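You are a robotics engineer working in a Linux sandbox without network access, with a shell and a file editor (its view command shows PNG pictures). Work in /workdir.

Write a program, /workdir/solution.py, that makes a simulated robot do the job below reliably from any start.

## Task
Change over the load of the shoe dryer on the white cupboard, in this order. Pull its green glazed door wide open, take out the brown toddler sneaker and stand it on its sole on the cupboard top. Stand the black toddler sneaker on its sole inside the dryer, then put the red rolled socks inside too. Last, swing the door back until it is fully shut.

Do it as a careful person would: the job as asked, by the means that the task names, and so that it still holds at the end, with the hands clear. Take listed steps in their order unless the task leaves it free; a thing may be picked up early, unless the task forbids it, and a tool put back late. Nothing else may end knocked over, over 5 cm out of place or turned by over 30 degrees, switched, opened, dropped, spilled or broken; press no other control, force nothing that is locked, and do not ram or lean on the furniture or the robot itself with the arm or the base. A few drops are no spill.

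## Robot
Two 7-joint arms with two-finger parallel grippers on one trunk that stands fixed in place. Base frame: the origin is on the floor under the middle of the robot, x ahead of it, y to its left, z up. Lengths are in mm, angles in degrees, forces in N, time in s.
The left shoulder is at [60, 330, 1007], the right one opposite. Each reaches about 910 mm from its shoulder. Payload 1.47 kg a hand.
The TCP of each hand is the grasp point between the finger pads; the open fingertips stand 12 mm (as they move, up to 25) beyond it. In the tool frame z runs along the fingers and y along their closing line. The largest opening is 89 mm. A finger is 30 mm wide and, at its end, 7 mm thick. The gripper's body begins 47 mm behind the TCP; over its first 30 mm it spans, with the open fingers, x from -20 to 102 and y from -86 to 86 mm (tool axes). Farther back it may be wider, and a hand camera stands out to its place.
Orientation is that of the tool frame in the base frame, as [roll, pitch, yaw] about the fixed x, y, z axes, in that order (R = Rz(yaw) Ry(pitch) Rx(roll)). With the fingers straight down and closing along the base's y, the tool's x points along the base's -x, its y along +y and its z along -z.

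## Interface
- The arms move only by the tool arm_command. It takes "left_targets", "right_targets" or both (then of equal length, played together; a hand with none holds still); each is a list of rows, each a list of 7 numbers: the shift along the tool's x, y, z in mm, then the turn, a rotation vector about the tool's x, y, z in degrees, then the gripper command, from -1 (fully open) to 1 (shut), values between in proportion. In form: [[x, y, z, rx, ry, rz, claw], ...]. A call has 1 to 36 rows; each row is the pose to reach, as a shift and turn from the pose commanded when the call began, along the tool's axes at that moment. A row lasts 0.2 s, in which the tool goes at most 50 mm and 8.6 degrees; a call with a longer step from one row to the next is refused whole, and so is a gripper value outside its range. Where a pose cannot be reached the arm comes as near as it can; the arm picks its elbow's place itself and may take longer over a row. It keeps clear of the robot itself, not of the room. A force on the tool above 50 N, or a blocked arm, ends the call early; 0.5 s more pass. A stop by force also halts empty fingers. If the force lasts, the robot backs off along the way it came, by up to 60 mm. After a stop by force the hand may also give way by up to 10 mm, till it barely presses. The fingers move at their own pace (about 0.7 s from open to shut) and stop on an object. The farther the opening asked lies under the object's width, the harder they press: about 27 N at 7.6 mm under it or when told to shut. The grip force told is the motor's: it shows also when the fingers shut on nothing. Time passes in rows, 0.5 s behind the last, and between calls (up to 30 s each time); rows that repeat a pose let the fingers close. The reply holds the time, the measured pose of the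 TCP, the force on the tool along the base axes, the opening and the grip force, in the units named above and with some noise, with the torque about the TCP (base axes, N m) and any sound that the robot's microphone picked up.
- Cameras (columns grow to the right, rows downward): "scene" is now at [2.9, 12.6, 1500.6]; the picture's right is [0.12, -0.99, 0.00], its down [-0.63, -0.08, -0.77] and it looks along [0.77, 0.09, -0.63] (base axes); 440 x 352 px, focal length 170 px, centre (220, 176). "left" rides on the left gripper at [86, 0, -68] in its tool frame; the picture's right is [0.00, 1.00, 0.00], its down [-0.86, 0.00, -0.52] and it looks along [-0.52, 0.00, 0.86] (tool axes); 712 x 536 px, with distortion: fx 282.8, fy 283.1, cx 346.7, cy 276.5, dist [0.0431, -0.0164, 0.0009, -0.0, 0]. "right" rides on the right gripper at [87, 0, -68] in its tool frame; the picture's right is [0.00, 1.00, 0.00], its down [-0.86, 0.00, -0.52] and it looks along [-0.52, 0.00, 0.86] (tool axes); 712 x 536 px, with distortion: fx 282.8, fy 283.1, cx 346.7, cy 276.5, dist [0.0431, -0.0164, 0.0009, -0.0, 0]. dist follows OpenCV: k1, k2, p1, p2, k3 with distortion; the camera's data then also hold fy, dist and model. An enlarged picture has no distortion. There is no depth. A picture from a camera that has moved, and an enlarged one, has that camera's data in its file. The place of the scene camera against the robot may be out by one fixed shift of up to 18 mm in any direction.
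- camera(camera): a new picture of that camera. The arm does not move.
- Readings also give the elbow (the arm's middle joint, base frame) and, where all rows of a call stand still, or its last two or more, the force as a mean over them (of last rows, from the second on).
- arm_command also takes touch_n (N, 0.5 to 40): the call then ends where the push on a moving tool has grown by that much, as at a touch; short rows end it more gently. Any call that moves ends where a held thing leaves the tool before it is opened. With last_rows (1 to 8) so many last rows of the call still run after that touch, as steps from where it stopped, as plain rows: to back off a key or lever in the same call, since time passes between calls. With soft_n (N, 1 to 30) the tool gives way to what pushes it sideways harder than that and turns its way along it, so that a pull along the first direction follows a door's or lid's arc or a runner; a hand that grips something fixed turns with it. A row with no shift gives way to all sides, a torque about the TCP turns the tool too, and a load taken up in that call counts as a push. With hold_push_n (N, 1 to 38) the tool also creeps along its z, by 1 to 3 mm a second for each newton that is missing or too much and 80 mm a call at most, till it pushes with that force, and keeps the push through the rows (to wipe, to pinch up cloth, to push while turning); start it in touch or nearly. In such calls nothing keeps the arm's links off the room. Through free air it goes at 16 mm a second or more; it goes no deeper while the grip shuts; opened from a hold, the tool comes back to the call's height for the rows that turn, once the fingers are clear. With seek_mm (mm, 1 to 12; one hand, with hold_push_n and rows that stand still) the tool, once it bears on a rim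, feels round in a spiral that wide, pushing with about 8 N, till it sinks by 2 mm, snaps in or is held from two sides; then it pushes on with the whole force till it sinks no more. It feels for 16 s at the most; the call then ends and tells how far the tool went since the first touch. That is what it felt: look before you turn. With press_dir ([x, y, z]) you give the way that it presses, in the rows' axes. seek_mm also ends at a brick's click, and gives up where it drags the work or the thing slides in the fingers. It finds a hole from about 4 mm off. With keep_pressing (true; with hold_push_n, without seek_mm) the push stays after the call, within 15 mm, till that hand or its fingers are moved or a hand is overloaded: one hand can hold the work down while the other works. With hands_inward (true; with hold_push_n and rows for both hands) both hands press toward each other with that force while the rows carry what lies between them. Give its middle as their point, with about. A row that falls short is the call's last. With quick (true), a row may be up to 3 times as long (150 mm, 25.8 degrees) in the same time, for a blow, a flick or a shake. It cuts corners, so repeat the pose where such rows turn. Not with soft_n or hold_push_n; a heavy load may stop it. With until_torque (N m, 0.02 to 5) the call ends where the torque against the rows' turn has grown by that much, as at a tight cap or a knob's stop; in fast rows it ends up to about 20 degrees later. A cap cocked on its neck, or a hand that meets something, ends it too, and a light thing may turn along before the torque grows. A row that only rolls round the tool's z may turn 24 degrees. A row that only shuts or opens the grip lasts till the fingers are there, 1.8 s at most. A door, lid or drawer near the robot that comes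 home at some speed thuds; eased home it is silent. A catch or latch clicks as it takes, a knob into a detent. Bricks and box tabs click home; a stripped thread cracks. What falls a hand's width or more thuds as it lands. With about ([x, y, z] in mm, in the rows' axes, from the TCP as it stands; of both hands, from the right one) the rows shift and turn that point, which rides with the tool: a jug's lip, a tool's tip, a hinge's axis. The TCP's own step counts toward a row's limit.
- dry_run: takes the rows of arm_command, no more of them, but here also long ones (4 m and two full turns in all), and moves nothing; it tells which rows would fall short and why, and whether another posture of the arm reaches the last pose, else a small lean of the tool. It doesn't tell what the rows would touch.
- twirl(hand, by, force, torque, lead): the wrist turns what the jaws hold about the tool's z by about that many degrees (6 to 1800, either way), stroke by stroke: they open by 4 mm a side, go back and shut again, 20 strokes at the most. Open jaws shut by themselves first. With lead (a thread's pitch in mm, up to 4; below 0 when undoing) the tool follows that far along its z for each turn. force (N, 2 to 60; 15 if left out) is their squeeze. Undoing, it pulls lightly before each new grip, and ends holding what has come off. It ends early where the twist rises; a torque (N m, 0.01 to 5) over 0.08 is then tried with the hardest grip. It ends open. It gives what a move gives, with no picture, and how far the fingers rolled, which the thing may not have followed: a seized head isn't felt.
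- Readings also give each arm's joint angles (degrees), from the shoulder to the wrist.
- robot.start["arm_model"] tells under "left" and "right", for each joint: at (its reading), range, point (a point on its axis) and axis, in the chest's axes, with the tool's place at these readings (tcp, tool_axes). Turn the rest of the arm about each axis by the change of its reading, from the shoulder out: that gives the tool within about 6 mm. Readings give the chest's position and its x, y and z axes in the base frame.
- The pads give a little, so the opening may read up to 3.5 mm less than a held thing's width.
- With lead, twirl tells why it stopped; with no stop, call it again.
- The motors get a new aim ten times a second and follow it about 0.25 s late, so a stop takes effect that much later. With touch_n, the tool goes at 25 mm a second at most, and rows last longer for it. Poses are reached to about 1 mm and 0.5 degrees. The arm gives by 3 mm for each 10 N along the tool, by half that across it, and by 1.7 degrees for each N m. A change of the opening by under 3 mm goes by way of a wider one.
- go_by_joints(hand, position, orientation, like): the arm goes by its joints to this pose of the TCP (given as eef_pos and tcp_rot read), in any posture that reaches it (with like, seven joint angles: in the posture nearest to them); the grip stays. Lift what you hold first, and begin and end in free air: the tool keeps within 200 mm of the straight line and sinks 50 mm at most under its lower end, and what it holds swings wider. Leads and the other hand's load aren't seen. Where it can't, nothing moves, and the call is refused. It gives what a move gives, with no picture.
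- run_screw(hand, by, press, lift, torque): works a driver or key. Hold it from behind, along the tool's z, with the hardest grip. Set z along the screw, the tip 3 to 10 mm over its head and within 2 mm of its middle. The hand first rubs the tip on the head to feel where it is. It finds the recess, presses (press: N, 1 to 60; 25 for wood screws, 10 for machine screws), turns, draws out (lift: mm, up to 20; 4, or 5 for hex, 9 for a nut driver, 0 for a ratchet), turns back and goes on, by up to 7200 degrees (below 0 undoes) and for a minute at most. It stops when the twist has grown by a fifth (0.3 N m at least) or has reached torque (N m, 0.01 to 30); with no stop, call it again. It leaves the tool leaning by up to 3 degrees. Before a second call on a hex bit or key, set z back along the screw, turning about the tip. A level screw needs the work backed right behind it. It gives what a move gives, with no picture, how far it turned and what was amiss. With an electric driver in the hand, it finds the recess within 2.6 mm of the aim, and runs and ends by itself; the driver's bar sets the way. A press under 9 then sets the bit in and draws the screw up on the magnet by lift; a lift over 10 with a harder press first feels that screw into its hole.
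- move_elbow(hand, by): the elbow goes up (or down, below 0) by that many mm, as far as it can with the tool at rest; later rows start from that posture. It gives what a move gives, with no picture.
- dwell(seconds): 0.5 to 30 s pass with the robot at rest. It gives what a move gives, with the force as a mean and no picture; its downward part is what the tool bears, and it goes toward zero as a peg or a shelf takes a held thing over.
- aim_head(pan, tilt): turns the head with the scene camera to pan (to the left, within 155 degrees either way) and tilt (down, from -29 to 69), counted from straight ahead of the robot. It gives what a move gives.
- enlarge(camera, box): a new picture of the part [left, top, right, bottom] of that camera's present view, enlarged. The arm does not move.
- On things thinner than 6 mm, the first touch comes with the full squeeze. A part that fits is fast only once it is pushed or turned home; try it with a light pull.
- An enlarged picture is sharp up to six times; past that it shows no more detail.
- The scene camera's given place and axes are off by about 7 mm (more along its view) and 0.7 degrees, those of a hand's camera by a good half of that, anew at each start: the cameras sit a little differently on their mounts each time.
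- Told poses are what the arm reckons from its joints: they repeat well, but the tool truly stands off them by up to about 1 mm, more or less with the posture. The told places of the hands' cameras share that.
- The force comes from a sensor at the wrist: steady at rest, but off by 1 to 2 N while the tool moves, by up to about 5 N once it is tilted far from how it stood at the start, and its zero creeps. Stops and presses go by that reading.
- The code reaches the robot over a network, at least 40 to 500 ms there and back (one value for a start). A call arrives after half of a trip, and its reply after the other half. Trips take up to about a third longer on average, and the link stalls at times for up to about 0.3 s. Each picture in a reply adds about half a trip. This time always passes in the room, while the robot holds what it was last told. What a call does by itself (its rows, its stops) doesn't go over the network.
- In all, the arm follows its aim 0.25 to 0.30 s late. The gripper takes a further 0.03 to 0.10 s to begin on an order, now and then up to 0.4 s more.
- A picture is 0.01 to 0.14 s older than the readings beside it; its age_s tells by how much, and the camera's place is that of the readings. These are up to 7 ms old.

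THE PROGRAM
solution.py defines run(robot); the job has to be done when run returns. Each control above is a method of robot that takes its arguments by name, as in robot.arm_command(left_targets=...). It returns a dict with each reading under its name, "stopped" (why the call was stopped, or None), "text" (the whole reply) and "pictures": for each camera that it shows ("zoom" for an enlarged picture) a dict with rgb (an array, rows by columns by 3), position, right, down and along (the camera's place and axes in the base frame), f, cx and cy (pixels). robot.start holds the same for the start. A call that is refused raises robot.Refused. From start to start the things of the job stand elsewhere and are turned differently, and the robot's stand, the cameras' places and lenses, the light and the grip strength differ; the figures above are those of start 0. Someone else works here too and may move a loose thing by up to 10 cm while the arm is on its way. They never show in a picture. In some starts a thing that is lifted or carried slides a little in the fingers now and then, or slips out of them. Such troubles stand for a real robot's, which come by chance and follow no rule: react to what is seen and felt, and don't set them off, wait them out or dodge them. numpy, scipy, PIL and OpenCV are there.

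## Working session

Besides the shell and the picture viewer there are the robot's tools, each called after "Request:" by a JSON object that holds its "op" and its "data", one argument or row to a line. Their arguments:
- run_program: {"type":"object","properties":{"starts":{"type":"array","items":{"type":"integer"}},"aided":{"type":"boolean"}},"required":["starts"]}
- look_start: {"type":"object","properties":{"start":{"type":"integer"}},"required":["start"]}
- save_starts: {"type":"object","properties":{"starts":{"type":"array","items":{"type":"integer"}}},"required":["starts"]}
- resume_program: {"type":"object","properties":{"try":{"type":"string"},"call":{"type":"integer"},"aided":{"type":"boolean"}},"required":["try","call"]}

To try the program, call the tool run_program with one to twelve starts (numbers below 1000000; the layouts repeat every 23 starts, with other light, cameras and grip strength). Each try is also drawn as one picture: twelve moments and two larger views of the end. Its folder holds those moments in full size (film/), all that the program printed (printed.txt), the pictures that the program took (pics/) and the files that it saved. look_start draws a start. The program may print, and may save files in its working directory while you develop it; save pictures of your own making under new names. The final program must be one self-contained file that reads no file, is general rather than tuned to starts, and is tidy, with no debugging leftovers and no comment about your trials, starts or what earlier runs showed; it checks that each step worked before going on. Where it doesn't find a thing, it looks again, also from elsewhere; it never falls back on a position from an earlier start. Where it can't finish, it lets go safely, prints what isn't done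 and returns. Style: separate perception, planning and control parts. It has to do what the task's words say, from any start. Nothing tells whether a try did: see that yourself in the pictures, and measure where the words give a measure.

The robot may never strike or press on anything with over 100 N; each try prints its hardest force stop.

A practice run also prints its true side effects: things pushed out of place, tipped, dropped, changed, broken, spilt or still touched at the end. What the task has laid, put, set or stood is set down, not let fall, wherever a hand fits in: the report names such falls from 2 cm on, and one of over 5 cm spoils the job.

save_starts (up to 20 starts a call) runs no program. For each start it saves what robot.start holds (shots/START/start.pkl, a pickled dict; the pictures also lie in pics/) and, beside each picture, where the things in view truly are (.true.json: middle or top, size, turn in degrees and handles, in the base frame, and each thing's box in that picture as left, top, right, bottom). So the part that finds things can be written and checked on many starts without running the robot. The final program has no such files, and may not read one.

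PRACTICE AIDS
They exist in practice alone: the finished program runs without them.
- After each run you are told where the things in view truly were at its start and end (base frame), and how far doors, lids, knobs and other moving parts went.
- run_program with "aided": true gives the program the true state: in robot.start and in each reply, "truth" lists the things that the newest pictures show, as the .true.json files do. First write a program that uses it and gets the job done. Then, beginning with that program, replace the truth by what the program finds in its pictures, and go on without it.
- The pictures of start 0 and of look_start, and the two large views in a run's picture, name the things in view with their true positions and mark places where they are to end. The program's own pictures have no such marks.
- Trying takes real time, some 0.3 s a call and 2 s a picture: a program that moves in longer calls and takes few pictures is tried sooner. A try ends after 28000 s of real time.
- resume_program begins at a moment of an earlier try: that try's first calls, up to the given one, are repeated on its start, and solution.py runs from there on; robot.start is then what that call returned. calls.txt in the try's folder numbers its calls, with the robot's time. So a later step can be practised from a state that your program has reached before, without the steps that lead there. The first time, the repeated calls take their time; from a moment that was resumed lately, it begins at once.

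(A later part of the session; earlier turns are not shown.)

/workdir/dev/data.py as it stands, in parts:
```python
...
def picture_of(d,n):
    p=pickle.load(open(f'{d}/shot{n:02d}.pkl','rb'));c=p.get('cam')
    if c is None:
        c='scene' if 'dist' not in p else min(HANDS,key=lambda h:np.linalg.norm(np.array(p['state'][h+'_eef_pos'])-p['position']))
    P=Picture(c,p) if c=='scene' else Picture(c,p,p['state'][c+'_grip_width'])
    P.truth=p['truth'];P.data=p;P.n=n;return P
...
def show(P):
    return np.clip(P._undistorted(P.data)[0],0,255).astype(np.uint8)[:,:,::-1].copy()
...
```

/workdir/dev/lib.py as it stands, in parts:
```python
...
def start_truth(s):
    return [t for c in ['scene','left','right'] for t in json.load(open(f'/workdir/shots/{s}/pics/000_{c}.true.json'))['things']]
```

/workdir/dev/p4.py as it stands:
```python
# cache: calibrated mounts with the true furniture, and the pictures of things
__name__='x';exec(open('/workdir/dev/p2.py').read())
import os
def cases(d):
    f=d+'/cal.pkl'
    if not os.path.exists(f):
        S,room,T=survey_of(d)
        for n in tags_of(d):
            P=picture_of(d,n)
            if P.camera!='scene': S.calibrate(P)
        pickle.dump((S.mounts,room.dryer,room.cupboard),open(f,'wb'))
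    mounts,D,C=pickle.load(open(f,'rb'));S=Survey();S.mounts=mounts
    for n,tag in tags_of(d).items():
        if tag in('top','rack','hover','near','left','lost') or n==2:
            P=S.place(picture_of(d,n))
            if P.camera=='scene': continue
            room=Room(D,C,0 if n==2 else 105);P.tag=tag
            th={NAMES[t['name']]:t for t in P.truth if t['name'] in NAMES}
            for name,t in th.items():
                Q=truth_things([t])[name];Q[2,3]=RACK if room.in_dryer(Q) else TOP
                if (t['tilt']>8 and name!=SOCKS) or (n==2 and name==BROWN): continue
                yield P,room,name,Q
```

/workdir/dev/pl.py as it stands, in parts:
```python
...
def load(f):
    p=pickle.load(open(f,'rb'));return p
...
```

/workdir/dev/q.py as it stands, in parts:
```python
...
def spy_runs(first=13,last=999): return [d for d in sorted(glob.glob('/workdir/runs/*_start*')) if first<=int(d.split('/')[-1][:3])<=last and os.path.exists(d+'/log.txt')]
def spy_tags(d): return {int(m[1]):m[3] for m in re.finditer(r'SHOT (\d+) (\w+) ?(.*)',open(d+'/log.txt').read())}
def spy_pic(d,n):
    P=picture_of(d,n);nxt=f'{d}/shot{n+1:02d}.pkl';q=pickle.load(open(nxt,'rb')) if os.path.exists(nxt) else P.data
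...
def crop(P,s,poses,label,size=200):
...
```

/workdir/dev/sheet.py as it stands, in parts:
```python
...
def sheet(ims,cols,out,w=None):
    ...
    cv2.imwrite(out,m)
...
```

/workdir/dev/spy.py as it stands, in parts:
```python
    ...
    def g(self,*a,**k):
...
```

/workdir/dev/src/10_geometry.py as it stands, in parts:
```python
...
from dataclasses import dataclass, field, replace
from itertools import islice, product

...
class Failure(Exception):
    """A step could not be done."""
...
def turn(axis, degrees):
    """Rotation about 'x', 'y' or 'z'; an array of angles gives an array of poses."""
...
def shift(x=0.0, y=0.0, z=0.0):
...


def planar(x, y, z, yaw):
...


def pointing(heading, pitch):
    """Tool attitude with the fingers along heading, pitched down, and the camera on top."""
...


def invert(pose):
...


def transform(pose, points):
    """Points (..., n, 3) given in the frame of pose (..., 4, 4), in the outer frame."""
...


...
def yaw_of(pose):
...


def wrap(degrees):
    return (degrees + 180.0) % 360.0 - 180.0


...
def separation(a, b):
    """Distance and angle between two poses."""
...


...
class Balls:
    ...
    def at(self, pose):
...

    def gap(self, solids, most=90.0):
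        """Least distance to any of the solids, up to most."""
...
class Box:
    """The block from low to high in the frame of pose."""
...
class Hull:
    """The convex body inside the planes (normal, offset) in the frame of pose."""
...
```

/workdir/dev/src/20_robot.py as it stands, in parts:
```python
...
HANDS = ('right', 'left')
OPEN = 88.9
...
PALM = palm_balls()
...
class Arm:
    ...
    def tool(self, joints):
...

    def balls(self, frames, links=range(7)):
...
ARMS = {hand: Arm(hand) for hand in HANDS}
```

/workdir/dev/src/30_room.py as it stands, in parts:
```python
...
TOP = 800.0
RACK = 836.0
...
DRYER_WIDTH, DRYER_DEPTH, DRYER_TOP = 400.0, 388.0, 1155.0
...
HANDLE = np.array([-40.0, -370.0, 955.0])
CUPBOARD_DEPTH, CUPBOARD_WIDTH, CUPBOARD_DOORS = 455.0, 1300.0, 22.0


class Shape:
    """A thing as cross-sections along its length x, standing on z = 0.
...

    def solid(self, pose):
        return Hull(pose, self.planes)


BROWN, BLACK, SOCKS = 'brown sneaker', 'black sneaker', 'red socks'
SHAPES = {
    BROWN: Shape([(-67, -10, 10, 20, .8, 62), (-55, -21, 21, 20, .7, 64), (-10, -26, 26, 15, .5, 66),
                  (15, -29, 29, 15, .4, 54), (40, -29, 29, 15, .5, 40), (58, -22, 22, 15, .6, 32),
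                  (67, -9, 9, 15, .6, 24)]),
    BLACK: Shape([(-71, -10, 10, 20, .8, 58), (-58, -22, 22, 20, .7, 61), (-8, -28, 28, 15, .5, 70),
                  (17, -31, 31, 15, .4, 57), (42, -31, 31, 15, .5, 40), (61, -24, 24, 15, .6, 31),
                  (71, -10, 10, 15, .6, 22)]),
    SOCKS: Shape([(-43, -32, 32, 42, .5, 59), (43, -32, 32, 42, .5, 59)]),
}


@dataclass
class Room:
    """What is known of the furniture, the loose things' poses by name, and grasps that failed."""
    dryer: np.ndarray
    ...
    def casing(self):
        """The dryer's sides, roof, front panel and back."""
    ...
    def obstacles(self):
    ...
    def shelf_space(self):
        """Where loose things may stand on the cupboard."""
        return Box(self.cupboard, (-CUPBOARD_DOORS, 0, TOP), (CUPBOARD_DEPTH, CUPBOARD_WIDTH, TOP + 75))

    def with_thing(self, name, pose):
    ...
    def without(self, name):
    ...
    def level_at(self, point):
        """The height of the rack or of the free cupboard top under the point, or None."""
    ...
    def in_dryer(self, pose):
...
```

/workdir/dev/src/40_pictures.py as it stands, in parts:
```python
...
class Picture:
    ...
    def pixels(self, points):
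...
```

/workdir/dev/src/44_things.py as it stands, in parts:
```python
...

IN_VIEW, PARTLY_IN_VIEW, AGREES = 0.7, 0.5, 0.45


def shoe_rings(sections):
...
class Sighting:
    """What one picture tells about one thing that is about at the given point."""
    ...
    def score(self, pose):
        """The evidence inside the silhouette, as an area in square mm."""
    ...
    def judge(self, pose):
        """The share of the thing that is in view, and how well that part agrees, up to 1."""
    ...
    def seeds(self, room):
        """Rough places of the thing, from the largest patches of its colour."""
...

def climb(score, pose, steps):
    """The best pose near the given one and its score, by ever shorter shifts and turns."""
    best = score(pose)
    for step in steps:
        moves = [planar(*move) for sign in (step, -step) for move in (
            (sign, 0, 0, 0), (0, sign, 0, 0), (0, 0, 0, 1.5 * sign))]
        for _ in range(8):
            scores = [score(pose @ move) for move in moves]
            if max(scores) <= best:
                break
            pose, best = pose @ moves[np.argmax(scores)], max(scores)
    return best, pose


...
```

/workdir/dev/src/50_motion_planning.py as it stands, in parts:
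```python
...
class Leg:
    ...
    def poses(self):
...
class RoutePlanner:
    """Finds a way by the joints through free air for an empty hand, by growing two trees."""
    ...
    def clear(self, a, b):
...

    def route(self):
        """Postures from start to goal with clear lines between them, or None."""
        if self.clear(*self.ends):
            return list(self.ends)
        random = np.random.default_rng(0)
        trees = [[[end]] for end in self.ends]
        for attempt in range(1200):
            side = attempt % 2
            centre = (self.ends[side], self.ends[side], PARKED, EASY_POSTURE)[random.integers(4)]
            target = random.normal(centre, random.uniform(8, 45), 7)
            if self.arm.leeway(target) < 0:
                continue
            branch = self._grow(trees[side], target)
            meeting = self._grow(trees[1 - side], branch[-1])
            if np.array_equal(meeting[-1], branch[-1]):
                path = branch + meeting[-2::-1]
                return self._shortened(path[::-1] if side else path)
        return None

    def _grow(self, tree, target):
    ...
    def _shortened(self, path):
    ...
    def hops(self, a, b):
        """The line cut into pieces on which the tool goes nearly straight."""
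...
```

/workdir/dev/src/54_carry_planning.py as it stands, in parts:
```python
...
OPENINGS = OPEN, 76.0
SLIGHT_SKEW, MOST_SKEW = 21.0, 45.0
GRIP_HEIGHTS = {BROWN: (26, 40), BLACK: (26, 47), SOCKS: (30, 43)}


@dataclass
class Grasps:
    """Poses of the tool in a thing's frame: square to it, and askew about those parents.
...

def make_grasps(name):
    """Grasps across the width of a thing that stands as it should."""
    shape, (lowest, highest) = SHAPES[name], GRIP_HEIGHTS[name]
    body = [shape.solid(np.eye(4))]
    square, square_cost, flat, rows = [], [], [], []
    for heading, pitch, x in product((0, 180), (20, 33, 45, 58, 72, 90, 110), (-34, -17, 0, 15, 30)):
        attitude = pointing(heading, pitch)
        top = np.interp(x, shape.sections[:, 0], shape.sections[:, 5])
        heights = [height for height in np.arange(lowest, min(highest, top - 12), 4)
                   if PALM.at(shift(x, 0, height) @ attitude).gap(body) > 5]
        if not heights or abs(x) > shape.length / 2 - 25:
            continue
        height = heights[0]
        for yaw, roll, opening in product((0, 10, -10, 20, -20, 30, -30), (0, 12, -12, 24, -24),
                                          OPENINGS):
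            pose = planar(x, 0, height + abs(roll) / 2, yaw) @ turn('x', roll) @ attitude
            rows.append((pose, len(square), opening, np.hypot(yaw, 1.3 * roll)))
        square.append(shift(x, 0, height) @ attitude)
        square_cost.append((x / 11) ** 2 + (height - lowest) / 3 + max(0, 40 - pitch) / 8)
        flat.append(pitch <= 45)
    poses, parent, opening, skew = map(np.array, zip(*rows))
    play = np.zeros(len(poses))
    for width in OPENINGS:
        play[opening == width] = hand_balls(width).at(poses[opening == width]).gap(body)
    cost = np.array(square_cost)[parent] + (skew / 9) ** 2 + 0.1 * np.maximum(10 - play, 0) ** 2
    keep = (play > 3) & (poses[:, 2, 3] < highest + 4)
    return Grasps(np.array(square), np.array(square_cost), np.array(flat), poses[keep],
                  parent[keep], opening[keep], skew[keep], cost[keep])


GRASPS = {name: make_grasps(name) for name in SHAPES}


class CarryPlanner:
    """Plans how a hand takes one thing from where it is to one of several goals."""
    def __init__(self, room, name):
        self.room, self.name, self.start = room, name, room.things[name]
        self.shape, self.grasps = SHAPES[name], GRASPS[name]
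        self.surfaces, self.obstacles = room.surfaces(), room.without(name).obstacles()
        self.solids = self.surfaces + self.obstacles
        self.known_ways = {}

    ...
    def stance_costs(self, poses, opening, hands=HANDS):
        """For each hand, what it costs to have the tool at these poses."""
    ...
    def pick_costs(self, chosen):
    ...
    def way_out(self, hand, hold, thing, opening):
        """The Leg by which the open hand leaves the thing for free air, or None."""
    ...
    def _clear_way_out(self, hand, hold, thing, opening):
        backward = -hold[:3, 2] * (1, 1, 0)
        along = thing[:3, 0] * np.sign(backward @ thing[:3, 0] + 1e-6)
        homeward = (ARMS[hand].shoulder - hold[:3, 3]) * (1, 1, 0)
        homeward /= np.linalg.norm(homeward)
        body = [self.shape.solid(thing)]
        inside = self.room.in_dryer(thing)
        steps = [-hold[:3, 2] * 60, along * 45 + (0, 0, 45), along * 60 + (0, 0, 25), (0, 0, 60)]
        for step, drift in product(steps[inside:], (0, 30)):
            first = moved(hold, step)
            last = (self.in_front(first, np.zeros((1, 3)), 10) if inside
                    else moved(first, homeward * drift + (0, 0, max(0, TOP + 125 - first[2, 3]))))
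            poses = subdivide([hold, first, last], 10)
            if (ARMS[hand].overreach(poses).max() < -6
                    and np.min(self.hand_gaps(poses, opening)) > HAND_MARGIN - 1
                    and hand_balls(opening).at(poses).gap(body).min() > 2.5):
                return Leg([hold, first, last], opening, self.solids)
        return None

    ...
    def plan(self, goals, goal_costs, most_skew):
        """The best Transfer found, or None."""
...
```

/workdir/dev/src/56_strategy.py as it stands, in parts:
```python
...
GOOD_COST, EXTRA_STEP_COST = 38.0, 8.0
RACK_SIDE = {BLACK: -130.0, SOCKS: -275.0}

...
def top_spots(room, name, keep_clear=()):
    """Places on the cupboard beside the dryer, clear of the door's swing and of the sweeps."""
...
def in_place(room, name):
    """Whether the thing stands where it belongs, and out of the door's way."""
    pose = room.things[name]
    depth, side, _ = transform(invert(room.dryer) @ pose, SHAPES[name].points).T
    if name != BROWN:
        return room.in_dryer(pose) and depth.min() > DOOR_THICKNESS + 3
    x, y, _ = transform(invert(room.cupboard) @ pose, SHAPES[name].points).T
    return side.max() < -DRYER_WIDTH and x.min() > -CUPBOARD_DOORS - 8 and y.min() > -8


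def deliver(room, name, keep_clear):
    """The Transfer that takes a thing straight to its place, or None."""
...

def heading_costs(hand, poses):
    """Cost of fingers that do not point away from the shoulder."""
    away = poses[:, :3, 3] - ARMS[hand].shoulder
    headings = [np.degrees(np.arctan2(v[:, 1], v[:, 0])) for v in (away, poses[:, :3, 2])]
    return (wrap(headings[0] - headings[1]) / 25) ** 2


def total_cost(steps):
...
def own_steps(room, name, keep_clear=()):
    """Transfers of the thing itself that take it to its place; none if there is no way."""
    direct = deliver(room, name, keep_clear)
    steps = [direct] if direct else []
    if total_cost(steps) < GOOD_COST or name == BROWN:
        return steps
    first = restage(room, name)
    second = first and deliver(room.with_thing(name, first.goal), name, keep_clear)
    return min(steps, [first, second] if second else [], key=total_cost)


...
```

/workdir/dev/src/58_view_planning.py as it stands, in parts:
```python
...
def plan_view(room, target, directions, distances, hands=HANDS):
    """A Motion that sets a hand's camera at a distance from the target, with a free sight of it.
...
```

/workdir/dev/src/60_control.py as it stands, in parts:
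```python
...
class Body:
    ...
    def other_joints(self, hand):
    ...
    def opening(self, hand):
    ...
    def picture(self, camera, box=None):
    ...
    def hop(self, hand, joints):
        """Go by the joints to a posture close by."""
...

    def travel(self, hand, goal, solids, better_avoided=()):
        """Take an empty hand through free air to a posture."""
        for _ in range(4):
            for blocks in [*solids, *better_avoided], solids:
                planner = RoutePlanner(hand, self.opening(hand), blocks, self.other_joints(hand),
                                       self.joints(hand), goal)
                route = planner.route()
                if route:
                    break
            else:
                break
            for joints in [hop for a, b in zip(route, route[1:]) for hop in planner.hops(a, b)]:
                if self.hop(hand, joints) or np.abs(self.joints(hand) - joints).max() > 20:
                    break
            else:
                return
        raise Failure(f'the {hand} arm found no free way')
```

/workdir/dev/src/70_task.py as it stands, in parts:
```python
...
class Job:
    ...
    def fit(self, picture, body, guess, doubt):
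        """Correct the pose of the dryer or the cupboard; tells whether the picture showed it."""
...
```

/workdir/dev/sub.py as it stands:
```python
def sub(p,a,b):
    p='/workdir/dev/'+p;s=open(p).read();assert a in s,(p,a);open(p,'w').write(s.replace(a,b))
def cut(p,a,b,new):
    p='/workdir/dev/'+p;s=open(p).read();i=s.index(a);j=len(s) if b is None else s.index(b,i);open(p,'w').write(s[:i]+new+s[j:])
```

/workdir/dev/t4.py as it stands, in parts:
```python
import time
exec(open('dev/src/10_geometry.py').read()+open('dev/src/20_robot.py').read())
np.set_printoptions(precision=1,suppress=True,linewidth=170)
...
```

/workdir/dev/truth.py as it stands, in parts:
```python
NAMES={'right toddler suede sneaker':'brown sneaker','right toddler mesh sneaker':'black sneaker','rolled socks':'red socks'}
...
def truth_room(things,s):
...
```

```bash
cd /workdir; export OMP_NUM_THREADS=1 OPENBLAS_NUM_THREADS=1; cat > dev/r2.py <<'E'
__name__='x';exec(open('/workdir/dev/q.py').read())
ST=[np.eye(4)]+[shift(0,s*30,26)@turn('x',s*96) for s in (1,-1)]
def best(s,g,st):
    f=lambda p:s.score(p@st)
    r=max((climb(f,g@turn('z',y),(12,6,3,1.5)) for y in (0,180,25,-25,155,205)),key=lambda x:x[0]);return r[0],r[1]@st
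ims=[]
d='/workdir/runs/015_start14'
for n in (22,23,24,25,28,30,35,36,43,44):
    P,room=spy_pic(d,n);t=[t for t in P.truth if NAMES.get(t['name'])==BLACK]
    if not t: continue
    t=t[0];g=planar(*t['centre'][:2],0,t['yaw']);g[2,3]=RACK if room.in_dryer(g) else TOP
    s=Sighting(P,room,BLACK,g[:3,3]+(0,0,30));R=[best(s,g,st) for st in ST]
    print(n,t['tilt'],t['centre'],t['yaw'],[(round(r[0]),round(s.judge(r[1])[1],2),round(yaw_of(r[1]))) for r in R])
    ims.append(crop(P,s,[r[1] for r in R],str(n),260))
cv2.imwrite('dev/sheet.png',np.vstack([np.hstack(ims[i:i+3]) for i in range(0,len(ims)//3*3,3)]))
print(t)
E
python dev/r2.py; grep -n "tilt" runs/012_start12/printed.txt | tail -12 | cut -c1-200
```

```text
22 96 [712.0, -214.0, 824.0] 126.0 [(9859, np.float64(0.74), 102), (9748, np.float64(0.72), -86), (12512, np.float64(0.81), 122)]
23 96 [712.0, -214.0, 824.0] 126.0 [(6084, np.float64(0.65), -63), (6332, np.float64(0.71), -59), (8372, np.float64(0.83), 126)]
24 96 [712.0, -214.0, 824.0] 126.0 [(8253, np.float64(0.77), -61), (6434, np.float64(0.55), -66), (8862, np.float64(0.75), 124)]
25 96 [712.0, -214.0, 824.0] 126.0 [(8578, np.float64(0.78), -61), (6610, np.float64(0.55), -67), (8446, np.float64(0.69), 124)]
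28 96 [711.0, -214.0, 824.0] 126.0 [(8190, np.float64(0.77), -61), (6406, np.float64(0.56), -66), (8750, np.float64(0.75), 124)]
30 96 [711.0, -214.0, 824.0] 126.0 [(8612, np.float64(0.77), -61), (6717, np.float64(0.57), -68), (8901, np.float64(0.72), 124)]
35 96 [698.0, 142.0, 860.0] 14.0 [(6141, np.float64(0.73), -175), (5412, np.float64(0.56), -173), (6028, np.float64(0.65), 12)]
36 96 [698.0, 142.0, 860.0] 14.0 [(0, np.float64(1.0), 14), (0, np.float64(1.0), 14), (0, np.float64(1.0), 14)]
43 96 [698.0, 142.0, 860.0] 14.0 [(4504, np.float64(0.59), -175), (4874, np.float64(0.72), -168), (5407, np.float64(0.74), 16)]
44 96 [698.0, 142.0, 860.0] 14.0 [(4528, np.float64(0.58), -175), (4815, np.float64(0.73), -168), (5400, np.float64(0.74), 16)]
{'name': 'right toddler mesh sneaker', 'centre': [698.0, 142.0, 860.0], 'size': [143.0, 63.0, 70.0], 'yaw': 14.0, 'tilt': 96, 'foot_top_z': [817.0, 903.0]}
54:   T brown sneaker [680.0, 70.0, 869.0] -180.0 tilt 0 [836.0, 902.0]
57:   T brown sneaker [680.0, 70.0, 869.0] -180.0 tilt 0 [836.0, 902.0]
59:   T brown sneaker [680.0, 70.0, 869.0] -180.0 tilt 0 [836.0, 902.0] in hand [-26.1  -4.7  -8.5]
61:   T brown sneaker [680.0, 67.0, 869.0] 177.0 tilt 0 [836.0, 902.0] in hand [-26.8  -1.7  -8.1]
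63:   T brown sneaker [686.0, 64.0, 870.0] -178.0 tilt 2 [835.0, 904.0] in hand [-44.6  -3.    4.7]
65:   T brown sneaker [544.0, 39.0, 850.0] 141.0 tilt 27 [788.0, 913.0] in hand [-37.9 -58.4  43.9]
70:head pan, tilt: [3.4, 50.1]
76:head pan, tilt: [3.4, 50.1]
78:   T brown sneaker [544.0, 39.0, 850.0] 141.0 tilt 27 [788.0, 913.0]
80:   T brown sneaker [544.0, 39.0, 850.0] 141.0 tilt 27 [788.0, 913.0]
86:   T brown sneaker [544.0, 39.0, 850.0] 141.0 tilt 27 [788.0, 913.0]
```

View /workdir/dev/sheet.png

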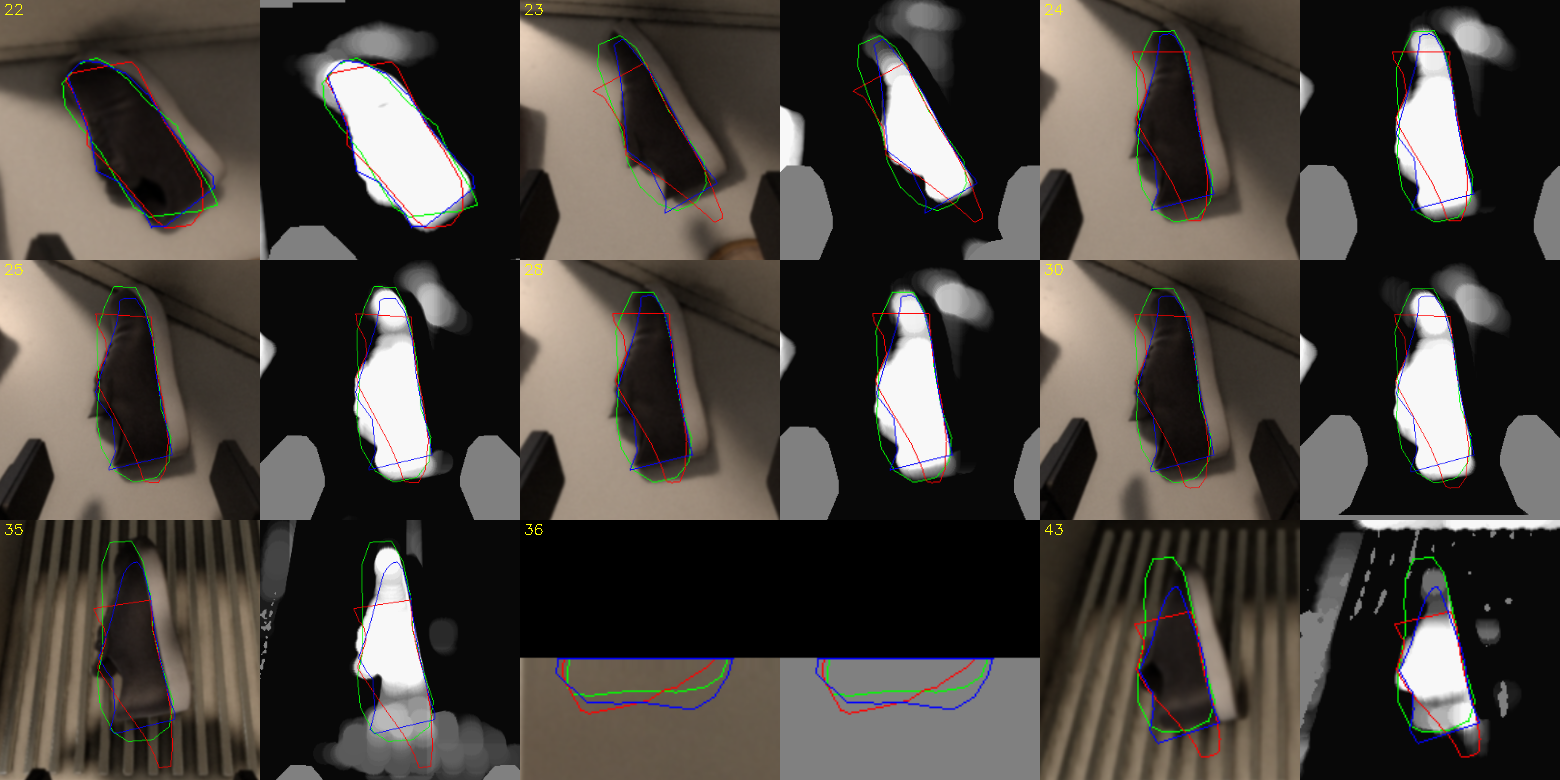

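```bash
cd /workdir; export OMP_NUM_THREADS=1 OPENBLAS_NUM_THREADS=1; cat > dev/r3.py <<'E'
__name__='x';exec(open('/workdir/dev/q.py').read())
ims=[]
for d in spy_runs(14):
  last=None
  for n,tag in spy_tags(d).items():
    p=pickle.load(open(f'{d}/shot{n:02d}.pkl','rb'))
    t=[t for t in p['truth'] or [] if NAMES.get(t['name'])==SOCKS]
    if not t: continue
    t=t[0];key=(t['tilt']//6,)
    if key!=last: print(d[-7:],n,tag[:20],t['centre'],t['yaw'],t['tilt'],t['foot_top_z'])
    last=key
    if d.endswith('16') and n>3 and p['cam']!='scene':
        P,room=spy_pic(d,n);c=P.pixels(np.array(t['centre']));dep=(np.array(t['centre'])-P.eye[:3,3])@P.eye[:3,2];r=70*P.focal[0]/max(dep,1)
        if dep<260 and (c>0).all() and (c<P.size).all():
            M=np.array([[130/r,0,130-c[0]*130/r],[0,130/r,130-c[1]*130/r]]);im=cv2.warpAffine(show(P),M,(260,260));cv2.putText(im,f"{n} {t['tilt']}",(3,14),0,.5,(0,255,255),1);ims.append(im)
ims+=[ims[0]*0]*(-len(ims)%6)
cv2.imwrite('dev/sheet.png',np.vstack([np.hstack(ims[i:i+6]) for i in range(0,len(ims),6)]))
print(t)
E
python dev/r3.py
```

```text
_start0 0 survey_room<run<<mod [662.0, -291.0, 830.0] 74.0 0 [800.0, 859.0]
start12 0 survey_room<run<<mod [587.0, -203.0, 830.0] 15.0 0 [800.0, 859.0]
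start16 0 survey_room<run<<mod [597.0, -279.0, 830.0] -58.0 0 [800.0, 859.0]
start16 24 approach<carry_out<c [528.0, -308.0, 833.0] -61.0 44 [787.0, 879.0]
start16 25 approach<carry_out<c [530.0, -307.0, 833.0] -61.0 48 [787.0, 879.0]
start16 28 pick_up<carry_out<ca [529.0, -312.0, 833.0] -61.0 47 [787.0, 879.0]
start16 31 carry_out<carry_out< [714.0, -147.0, 869.0] -51.0 48 [823.0, 915.0]
_start6 0 survey_room<run<<mod [805.0, -311.0, 830.0] 144.0 0 [800.0, 859.0]
start11 0 survey_room<run<<mod [663.0, -240.0, 830.0] 47.0 0 [800.0, 859.0]
start14 0 survey_room<run<<mod [569.0, -246.0, 830.0] 87.0 0 [800.0, 859.0]
start15 0 survey_room<run<<mod [561.0, -349.0, 830.0] -98.0 0 [800.0, 859.0]
start17 0 survey_room<run<<mod [740.0, -226.0, 830.0] -160.0 0 [800.0, 859.0]
start18 0 survey_room<run<<mod [816.0, -218.0, 830.0] 5.0 0 [800.0, 859.0]
start19 0 survey_room<run<<mod [689.0, -389.0, 830.0] -172.0 0 [800.0, 859.0]
start20 0 survey_room<run<<mod [587.0, -259.0, 830.0] -95.0 0 [800.0, 859.0]
start21 0 survey_room<run<<mod [717.0, -226.0, 830.0] -92.0 0 [800.0, 859.0]
{'name': 'rolled socks', 'centre': [844.0, 200.0, 866.0], 'size': [85.0, 70.0, 59.0], 'yaw': 2.0, 'tilt': 0, 'foot_top_z': [836.0, 895.0]}
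```

View /workdir/dev/sheet.png

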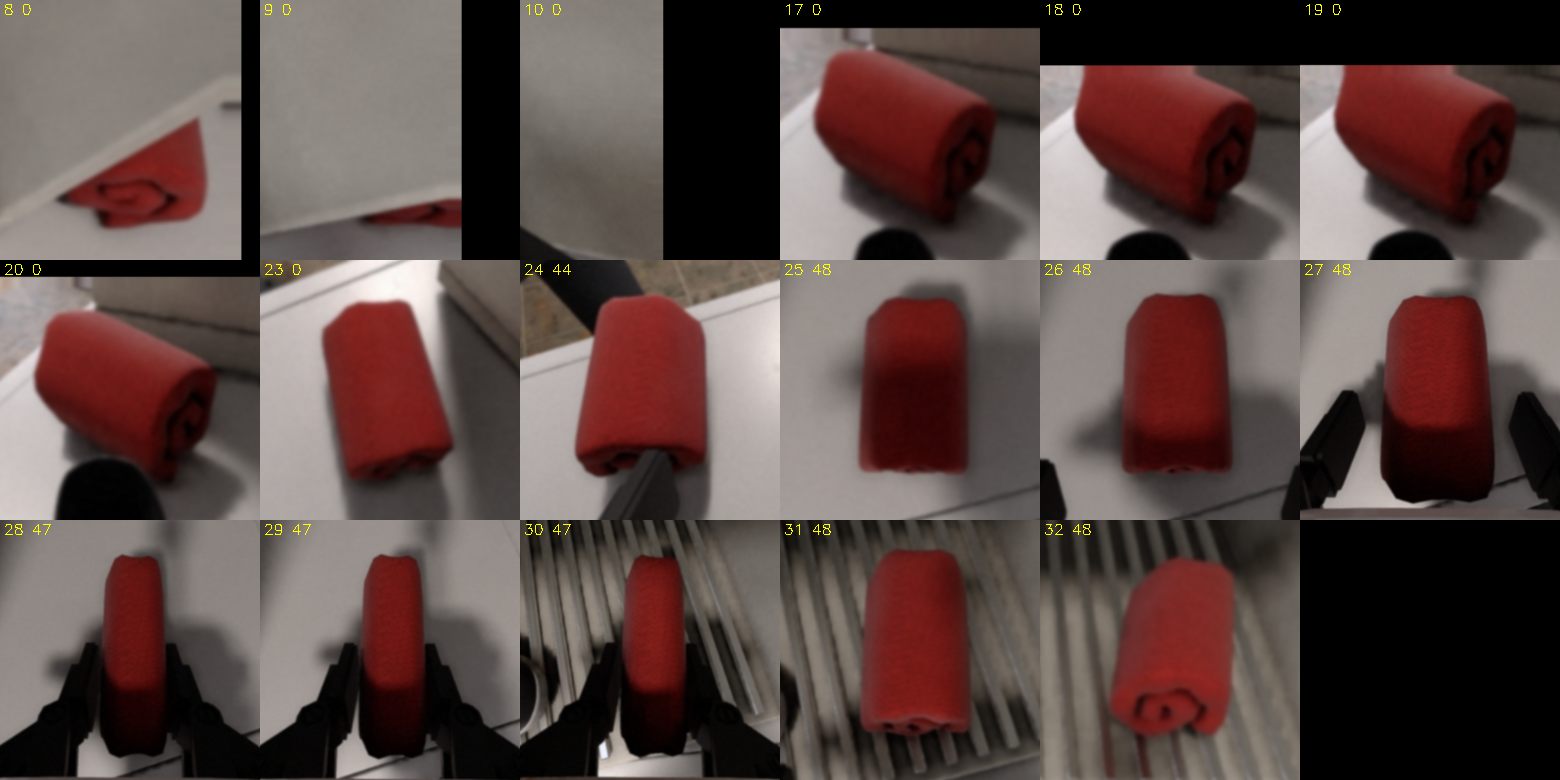

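```bash
cd /workdir; export OMP_NUM_THREADS=1 OPENBLAS_NUM_THREADS=1; cp -r dev/src dev/src_015; cat > dev/e8.py <<'E'
from sub import *
# geometry
sub('src/10_geometry.py','''def wrap(degrees):''','''def roll_of(pose):
    return np.degrees(np.arctan2(pose[..., 2, 1], pose[..., 2, 2]))


def wrap(degrees):''')
sub('src/10_geometry.py','from itertools import','from functools import cache\nfrom itertools import')
# room
sub('src/30_room.py','''    def solid(self, pose):
        return Hull(pose, self.planes)
''','''    def solid(self, pose):
        return Hull(pose, self.planes)

    def resting(self, roll):
        """The thing's pose over its place when it has rolled about its length by that angle."""
        return shift(z=SIDE_HEIGHT if roll else self.height / 2) @ turn('x', roll) @ shift(z=-self.height / 2)

    def place(self, pose):
        """The level pose on the surface under a resting thing's middle."""
        return pose @ invert(self.resting(0 if stands(pose) else roll_of(pose)))


def stands(pose):
    return abs(roll_of(pose)) < 45


def middle_of(pose):
    return transform(pose, (0, 0, 32))
''')
sub('src/30_room.py','''CUPBOARD_DEPTH, CUPBOARD_WIDTH, CUPBOARD_DOORS = 455.0, 1300.0, 22.0
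''','''CUPBOARD_DEPTH, CUPBOARD_WIDTH, CUPBOARD_DOORS = 455.0, 1300.0, 22.0
# How far a sneaker that lies on its side has rolled, and how high its middle then is.
SIDE_ROLL, SIDE_HEIGHT = 96.0, 24.0
''')
sub('src/30_room.py','''        """Where loose things may stand on the cupboard."""
        return Box(self.cupboard, (-CUPBOARD_DOORS, 0, TOP), (CUPBOARD_DEPTH, CUPBOARD_WIDTH, TOP + 75))
''','''        """Where loose things may stand on the cupboard beside the dryer."""
        side = transform(invert(self.cupboard) @ self.dryer, (0, -DRYER_WIDTH, 0))[1]
        return Box(self.cupboard, (-CUPBOARD_DOORS, 0, TOP), (CUPBOARD_DEPTH, side, TOP + 75))
''')
# perception
sub('src/44_things.py','''IN_VIEW, PARTLY_IN_VIEW, AGREES = 0.7, 0.5, 0.45
''','''IN_VIEW, PARTLY_IN_VIEW, AGREES = 0.7, 0.5, 0.45
ROLLS = {BROWN: (0, SIDE_ROLL, -SIDE_ROLL), BLACK: (0, SIDE_ROLL, -SIDE_ROLL), SOCKS: (0,)}
''')
cut('src/44_things.py','def climb(',None,'''def nudged(pose, moves):
    """The pose after level shifts and turns about the thing's middle."""
    level = planar(*middle_of(pose), yaw_of(pose))
    return level @ moves @ invert(level) @ pose


def climb(score, pose, steps):
    """The best score near the given pose and where it is, by ever shorter shifts and turns."""
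    best = score(pose)
    for step in steps:
        moves = planar(*(step * np.array([(1, 0, 0, 0), (0, 1, 0, 0), (0, 0, 0, 1.5)]) * [[[1]], [[-1]]])
                       .reshape(-1, 4).T)
        for _ in range(8):
            better, there = best_fit((score(near), near) for near in nudged(pose, moves))
            if better <= best:
                break
            best, pose = better, there
    return best, pose


def best_fit(fits):
    return max(fits, key=lambda fit: fit[0], default=(0, None))


def refine(score, pose):
    """The best score near the given pose and where it is, either way round."""
    return best_fit(climb(score, start, (8, 4, 2, 1)) for start in nudged(pose, turn('z', (0, 180))))


def search_thing(picture, room, name):
    """The pose of the thing, wherever the picture shows it on the cupboard or the rack, or None."""
    origin, along = picture.eye[:3, 3], picture.eye[:3, 2]
    middle = origin + along * np.clip((origin[2] - TOP) / max(-along[2], 0.1), 200, 500)
    shape, found = SHAPES[name], []
    for seed, roll in product(Sighting(picture, room, name, middle).seeds(room), ROLLS[name]):
        sighting = Sighting(picture, room, name, middle_of(seed))
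        rough = [climb(sighting.score, seed @ turn('z', yaw) @ shape.resting(roll), (12, 6))
                 for yaw in range(0, 360, 45)]
        for _, pose in sorted(rough, key=lambda fit: -fit[0])[:3]:
            score, pose = refine(sighting.score, pose)
            in_view, agreement = sighting.judge(pose)
            if (in_view > PARTLY_IN_VIEW and agreement > AGREES
                    and room.level_at(middle_of(pose)) == seed[2, 3]
                    and shape.balls.at(pose).gap(room.casing()) > -8):
                found.append((score, pose))
    return best_fit(found)[1]


def observe(picture, room, name):
    """The room with the thing where the picture shows it, and whether the picture does show it.

    A thing that is gone from its place and is not seen elsewhere drops out of the room.
    """
    known = room.things.get(name)
    if known is not None:
        sighting = Sighting(picture, room, name, middle_of(known))
        in_view, agreement = sighting.judge(known)
        if in_view < PARTLY_IN_VIEW or (in_view < IN_VIEW and agreement > 0):
            return room, False
        _, pose = climb(sighting.score, known, (4, 2, 1))
        if max(separation(known, pose)) < 10 and sighting.judge(pose)[1] > AGREES:
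            return room.with_thing(name, pose), True
    pose = search_thing(picture, room, name)
    return (room.without(name), False) if pose is None else (room.with_thing(name, pose), True)


def find_stance(pictures, room, name):
    """The pose of a sneaker, on its sole or on a side, that pictures from several sides agree on."""
    shape, known = SHAPES[name], room.things[name]
    sightings = [Sighting(picture, room, name, middle_of(known)) for picture in pictures]

    def score(pose):
        return sum(sighting.score(pose) for sighting in sightings)

    return best_fit(refine(score, shape.place(known) @ turn('z', yaw) @ shape.resting(roll))
                    for roll, yaw in product(ROLLS[name], (0, -25, 25)))[1]
''')
# motion
sub('src/50_motion_planning.py','''    def route(self):
        """Postures from start to goal with clear lines between them, or None."""
        if self.clear(*self.ends):
            return list(self.ends)
        random = np.random.default_rng(0)
''','''    def route(self, seed):
        """Postures from start to goal with clear lines between them; none if no way is found."""
        if self.clear(*self.ends):
            return list(self.ends)
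        random = np.random.default_rng(seed)
''')
sub('src/50_motion_planning.py','''                return self._shortened(path[::-1] if side else path)
        return None
''','''                return self._shortened(path[::-1] if side else path)
        return []
''')
cut('src/60_control.py','    def travel(',None,'''    def travel(self, hand, goal, solids, better_avoided=()):
        """Take an empty hand through free air to a posture."""
        for attempt in range(6):
            blocks = [*solids, *better_avoided] if attempt < 2 else solids
            planner = RoutePlanner(hand, self.opening(hand), blocks, self.other_joints(hand),
                                   self.joints(hand), goal)
            route, astray = planner.route(attempt), False
            for joints in [hop for a, b in zip(route, route[1:]) for hop in planner.hops(a, b)]:
                if (astray and not planner.clear(self.joints(hand), joints)) or self.hop(hand, joints):
                    break
                astray = np.abs(self.joints(hand) - joints).max() > 10
            if np.abs(self.joints(hand) - goal).max() < 20 and max(
                    separation(self.pose(hand), ARMS[hand].tool(goal))) < 8:
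                return
        raise Failure(f'the {hand} arm found no free way')
''')
# carry planning
cut('src/54_carry_planning.py','def make_grasps(','    for heading, pitch, x in product','''@cache
def make_grasps(name, side=0):
    """Grasps from above across a thing that stands (side 0) or has rolled onto a side (1 or -1)."""
    shape, (lowest, highest) = SHAPES[name], SIDE_GRIP_HEIGHTS if side else GRIP_HEIGHTS[name]
    resting = shape.resting(90 * side)
    body = [shape.solid(resting)]
    square, square_cost, flat, rows = [], [], [], []
''')
sub('src/54_carry_planning.py','''        top = np.interp(x, shape.sections[:, 0], shape.sections[:, 5])
''','''        top = shape.width if side else np.interp(x, shape.sections[:, 0], shape.sections[:, 5])
''')
sub('src/54_carry_planning.py','''        if not heights or abs(x) > shape.length / 2 - 25:''','''        if not heights or abs(x) > shape.length / 2 - 25 or (side and x > 0):''')
sub('src/54_carry_planning.py','''    return Grasps(np.array(square), np.array(square_cost), np.array(flat), poses[keep],
                  parent[keep], opening[keep], skew[keep], cost[keep])


GRASPS = {name: make_grasps(name) for name in SHAPES}
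''','''    return Grasps(invert(resting) @ square, np.array(square_cost), np.array(flat),
                  invert(resting) @ poses[keep], parent[keep], opening[keep], skew[keep], cost[keep])
''')
sub('src/54_carry_planning.py','''SOCKS: (30, 43)}
''','''SOCKS: (30, 43)}
SIDE_GRIP_HEIGHTS = 30, 39
''')
sub('src/54_carry_planning.py','''        self.shape, self.grasps = SHAPES[name], GRASPS[name]
''','''        self.shape, self.grasps = SHAPES[name], make_grasps(name, round(roll_of(self.start) / SIDE_ROLL))
''')
sub('src/54_carry_planning.py','''        steps = [-hold[:3, 2] * 60, along * 45 + (0, 0, 45), along * 60 + (0, 0, 25), (0, 0, 60)]
        for step, drift in product(steps[inside:], (0, 30)):
''','''        steps = [-hold[:3, 2] * 60, along * 45 + (0, 0, 45), along * 60 + (0, 0, 25), (0, 0, 60)][inside:]
        if abs(hold[2, 1]) > 0.7:
            steps = [steps[0] * (1, 1, 0.55)]
        for step, drift in product(steps, (0, 30)):
''')
sub('src/56_strategy.py','GRASPS[name]','make_grasps(name)')
sub('src/56_strategy.py','''    pose = room.things[name]
    depth, side''','''    pose = room.things[name]
    if not stands(pose):
        return False
    depth, side''')
sub('src/56_strategy.py','''def heading_costs(''','''def stand_up(room, name):
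    """A Transfer that rights a fallen sneaker on the cupboard, or else lays it where there is room.

    It is rolled till it leans on the finger under its sole, and sinks onto the sole as that leaves.
    """
    planner, shape, roll = CarryPlanner(room, name), SHAPES[name], roll_of(room.things[name])
    spots, costs = top_spots(room, name)
    edge = shift(y=-np.sign(roll) * shape.width / 2)
    leaning = edge @ turn('x', np.sign(roll) * RELEASE_LEAN) @ invert(edge)
    for height in (5, 12, 19):
        transfer = planner.plan(spots @ shift(z=height) @ leaning, costs, SLIGHT_SKEW)
        if transfer:
            return transfer
    from_above = planner.stance_costs(spots @ shift(z=30) @ pointing(0, 90), OPEN)
    return planner.plan(spots @ shape.resting(roll), costs + np.minimum(*from_above.values()), SLIGHT_SKEW)


def heading_costs(''')
sub('src/56_strategy.py','''RACK_SIDE =''','''RELEASE_LEAN = 30.0
RACK_SIDE =''')
sub('src/56_strategy.py','''    """Transfers of the thing itself that take it to its place; none if there is no way."""
    direct = deliver(room, name, keep_clear)
    steps = [direct] if direct else []
    if total_cost(steps) < GOOD_COST or name == BROWN:
''','''    """Transfers of the thing itself that take it to its place or right it; none if there is no way."""
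    upright = stands(room.things[name])
    direct = deliver(room, name, keep_clear) if upright else stand_up(room, name)
    steps = [direct] if direct else []
    if total_cost(steps) < GOOD_COST or name == BROWN or not upright:
''')
open('/workdir/dev/src/58_view_planning.py','a').write('''

def plan_close_view(room, turned, target):
    """A view of one thing: from high above it, or if turned, from that side."""
    heading = yaw_of(room.dryer)
    directions = (product(heading + turned * np.array((2.0, 1.4, 0.8)), (50, 35)) if turned
                  else product((heading, heading + 25), (80, 60, 42)))
    return plan_view(room, target, list(directions), (230, 300))
''')
E
cd dev; python e8.py; cd ..; cat > dev/r4.py <<'E'
__name__='x';exec(open('/workdir/dev/lib.py').read())
rng=np.random.default_rng(int(sys.argv[1]))
for i in range(int(sys.argv[2])):
    s=rng.integers(23);room=truth_room(start_truth(s),s);room.door_angle=104;name=[BLACK,BROWN][i%2];roll=rng.choice([96,-96]);inside=rng.random()<0.3
    room=room.without(BROWN)
    while True:
        g=room.dryer@planar(rng.uniform(80,170),rng.uniform(-320,-80),RACK,rng.choice([0,180])+rng.normal(0,30)) if inside else room.things[BLACK]@planar(*rng.normal(0,35,2),0,rng.normal(0,40))
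        Q=g@SHAPES[name].resting(roll);r=room.without(BLACK)
        if SHAPES[name].balls.at(Q).gap(r.obstacles())>3 and room.level_at(g[:3,3])==g[2,3]: break
    room=r.with_thing(name,Q);out=[]
    for k in range(3):
        t=time.time();T=stand_up(room,name)
        if not T: out.append(f'NONE {time.time()-t:.0f}s');break
        z=(SHAPES[name].resting(np.sign(roll)*90)@T.motion.hold)[:3,2]
        out.append(f"{T.motion.hand[0]} c{T.cost:.0f} roll{roll_of(T.goal):.0f} z{T.goal[2,3]-800:.0f} p{np.degrees(np.arctan2(-z[2],z[0])):.0f} {time.time()-t:.0f}s")
        if stands(T.goal): break
        room=room.with_thing(name,T.goal)
    print(s,name[:5],roll,'in' if inside else 'top',transform(invert(room.dryer),g[:3,3])[:2],round(yaw_of(g)),*out,sep=' | ',flush=True)
E
timeout 280 python dev/r4.py 1 12 > dev/o1.txt & timeout 280 python dev/r4.py 2 12 > dev/o2.txt; wait; cat dev/o1.txt dev/o2.txt
```

```text
10 | black | -96 | top | [ 178.9 -471.7] | 27 | r c16 roll-30 z20 p45 1s
14 | brown | -96 | in | [ 147.8 -190.8] | 175 | NONE 1s
7 | black | 96 | top | [ 169.1 -525.1] | -145 | r c11 roll30 z20 p108 0s
6 | brown | -96 | top | [ -44.1 -553.1] | 7 | r c5 roll-30 z26 p72 5s
6 | black | -96 | in | [ 167.3 -196.1] | 64 | NONE 0s
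9 | brown | -96 | top | [ -38.5 -577.7] | -166 | r c9 roll-30 z20 p135 2s
16 | black | -96 | top | [ 144.2 -653.3] | -147 | r c5 roll-30 z20 p110 1s
4 | brown | -96 | in | [ 155.6 -197.7] | -175 | NONE 1s
11 | black | 96 | top | [ 207.4 -508. ] | 17 | r c9 roll30 z20 p45 1s
3 | brown | -96 | in | [  87.3 -114.7] | -148 | r c14 roll-30 z20 p135 0s
19 | black | -96 | top | [ 268.  -542.9] | -89 | NONE 0s
5 | brown | -96 | top | [ 186.  -562.7] | 50 | r c4 roll-30 z26 p58 4s
19 | black | 96 | in | [ 153.3 -297.9] | 28 | NONE 0s
13 | brown | -96 | in | [ 104.7 -162.2] | 26 | l c12 roll-30 z26 p45 1s
5 | black | 96 | top | [ 138.6 -561.2] | 37 | r c6 roll30 z20 p72 1s
21 | brown | -96 | top | [ 111. -509.] | -76 | NONE 0s
13 | black | -96 | top | [ 179.9 -504.1] | 28 | l c12 roll-30 z20 p45 1s
5 | brown | 96 | top | [ 158.9 -634.5] | 75 | r c29 roll30 z20 p135 4s
10 | black | -96 | top | [ 186.7 -444.9] | 15 | NONE 0s
13 | brown | -96 | top | [ 126.  -483.6] | 7 | l c11 roll-30 z26 p45 3s
10 | black | -96 | top | [ 155.6 -460.7] | 0 | NONE 0s
19 | brown | -96 | in | [ 120.6 -202.8] | 176 | NONE 3s
14 | black | 96 | top | [ 130.5 -531.7] | 98 | r c7 roll30 z20 p72 1s
21 | brown | -96 | in | [ 142.  -186.8] | -165 | NONE 0s
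```

```bash
cd /workdir; export OMP_NUM_THREADS=1 OPENBLAS_NUM_THREADS=1; cat > dev/e8.py <<'E'
from sub import *
cut('src/54_carry_planning.py','''        attitude = pointing(heading, pitch)
        top =''','''        square_cost.append''','''        attitude = pointing(heading, pitch)
        top, y = np.interp(x, shape.sections[:, 0], shape.sections[:, 5]), 0
        if side:
            gripped = np.interp(x + np.array((-15, 0, 15)), shape.sections[:, 0], shape.sections[:, 5])
            top, y = shape.width, side * (shape.height - gripped.max()) / 2
        heights = [height for height in np.arange(lowest, min(highest, top - 12), 4)
                   if PALM.at(shift(x, y, height) @ attitude).gap(body) > 5]
        if not heights or abs(x) > shape.length / 2 - 25:
            continue
        height = heights[0]
        for yaw, roll, opening in product((0, 10, -10, 20, -20, 30, -30), (0, 12, -12, 24, -24),
                                          OPENINGS):
            pose = planar(x, y, height + abs(roll) / 2, yaw) @ turn('x', roll) @ attitude
            rows.append((pose, len(square), opening, np.hypot(yaw, 1.3 * roll)))
        square.append(shift(x, y, height) @ attitude)
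''')
sub('src/56_strategy.py','leaning, costs, SLIGHT_SKEW)','leaning, costs, MOST_SKEW)')
sub('src/56_strategy.py','from_above.values()), SLIGHT_SKEW)','from_above.values()), MOST_SKEW)')
sub('r4.py',"out.append(f'NONE {time.time()-t:.0f}s');break","pl=CarryPlanner(room,name);pc=pl.pick_costs(pl.grasps.skew<99);ok=[(h[0],i) for h in HANDS for i in np.flatnonzero(np.isfinite(pc[h]))];out.append(f'NONE {time.time()-t:.0f}s picks {len(ok)} ways {sum(bool(pl._clear_way_out(h,Q@pl.grasps.poses[i],Q,pl.grasps.opening[i])) for h in HANDS for i in np.flatnonzero(np.isfinite(pc[h])))} arm {sum(bool(pl.way_out(h,Q@pl.grasps.poses[i],Q,pl.grasps.opening[i])) for h in HANDS for i in np.flatnonzero(np.isfinite(pc[h])))}');break")
E
cd dev; python e8.py; cd ..; timeout 280 python dev/r4.py 1 12 > dev/o1.txt & timeout 280 python dev/r4.py 2 12 > dev/o2.txt; wait; cat dev/o1.txt dev/o2.txt
```

```text
10 | black | -96 | top | [ 178.9 -471.7] | 27 | r c15 roll-30 z20 p72 1s
14 | brown | -96 | in | [ 147.8 -190.8] | 175 | NONE 9s picks 907 ways 437 arm 204
7 | black | 96 | top | [ 169.1 -525.1] | -145 | r c11 roll30 z20 p108 1s
6 | brown | -96 | top | [ -44.1 -553.1] | 7 | r c5 roll-30 z26 p72 5s
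6 | black | -96 | in | [ 167.3 -196.1] | 64 | NONE 0s picks 54 ways 2 arm 0
9 | brown | -96 | top | [ -38.5 -577.7] | -166 | r c10 roll-30 z20 p135 3s
16 | black | -96 | top | [ 144.2 -653.3] | -147 | r c5 roll-30 z20 p110 1s
4 | brown | -96 | in | [ 155.6 -197.7] | -175 | r c13 roll-30 z26 p147 2s
11 | black | 96 | top | [ 207.4 -508. ] | 17 | r c9 roll30 z20 p45 1s
3 | brown | -96 | in | [  87.3 -114.7] | -148 | r c14 roll-30 z20 p135 0s
19 | black | -96 | top | [ 268.  -542.9] | -89 | r c31 roll-30 z20 p90 0s
5 | brown | -96 | top | [ 186.  -562.7] | 50 | r c4 roll-30 z26 p58 5s
19 | black | 96 | in | [ 153.3 -297.9] | 28 | NONE 0s picks 46 ways 0 arm 0
13 | brown | -96 | in | [ 104.7 -162.2] | 26 | l c12 roll-30 z26 p45 1s
5 | black | 96 | top | [ 138.6 -561.2] | 37 | r c6 roll30 z20 p72 1s
21 | brown | -96 | top | [ 111. -509.] | -76 | NONE 0s picks 0 ways 0 arm 0
13 | black | -96 | top | [ 179.9 -504.1] | 28 | l c12 roll-30 z20 p45 1s
5 | brown | 96 | top | [ 158.9 -634.5] | 75 | r c29 roll30 z20 p135 4s
10 | black | -96 | top | [ 186.7 -444.9] | 15 | NONE 0s picks 0 ways 0 arm 0
13 | brown | -96 | top | [ 126.  -483.6] | 7 | l c11 roll-30 z26 p45 3s
10 | black | -96 | top | [ 155.6 -460.7] | 0 | r c43 roll-30 z28 p58 0s
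19 | brown | -96 | in | [ 120.6 -202.8] | 176 | l c30 roll-30 z26 p147 4s
14 | black | 96 | top | [ 130.5 -531.7] | 98 | r c7 roll30 z20 p72 1s
21 | brown | -96 | in | [ 142.  -186.8] | -165 | l c17 roll-30 z26 p147 1s
```

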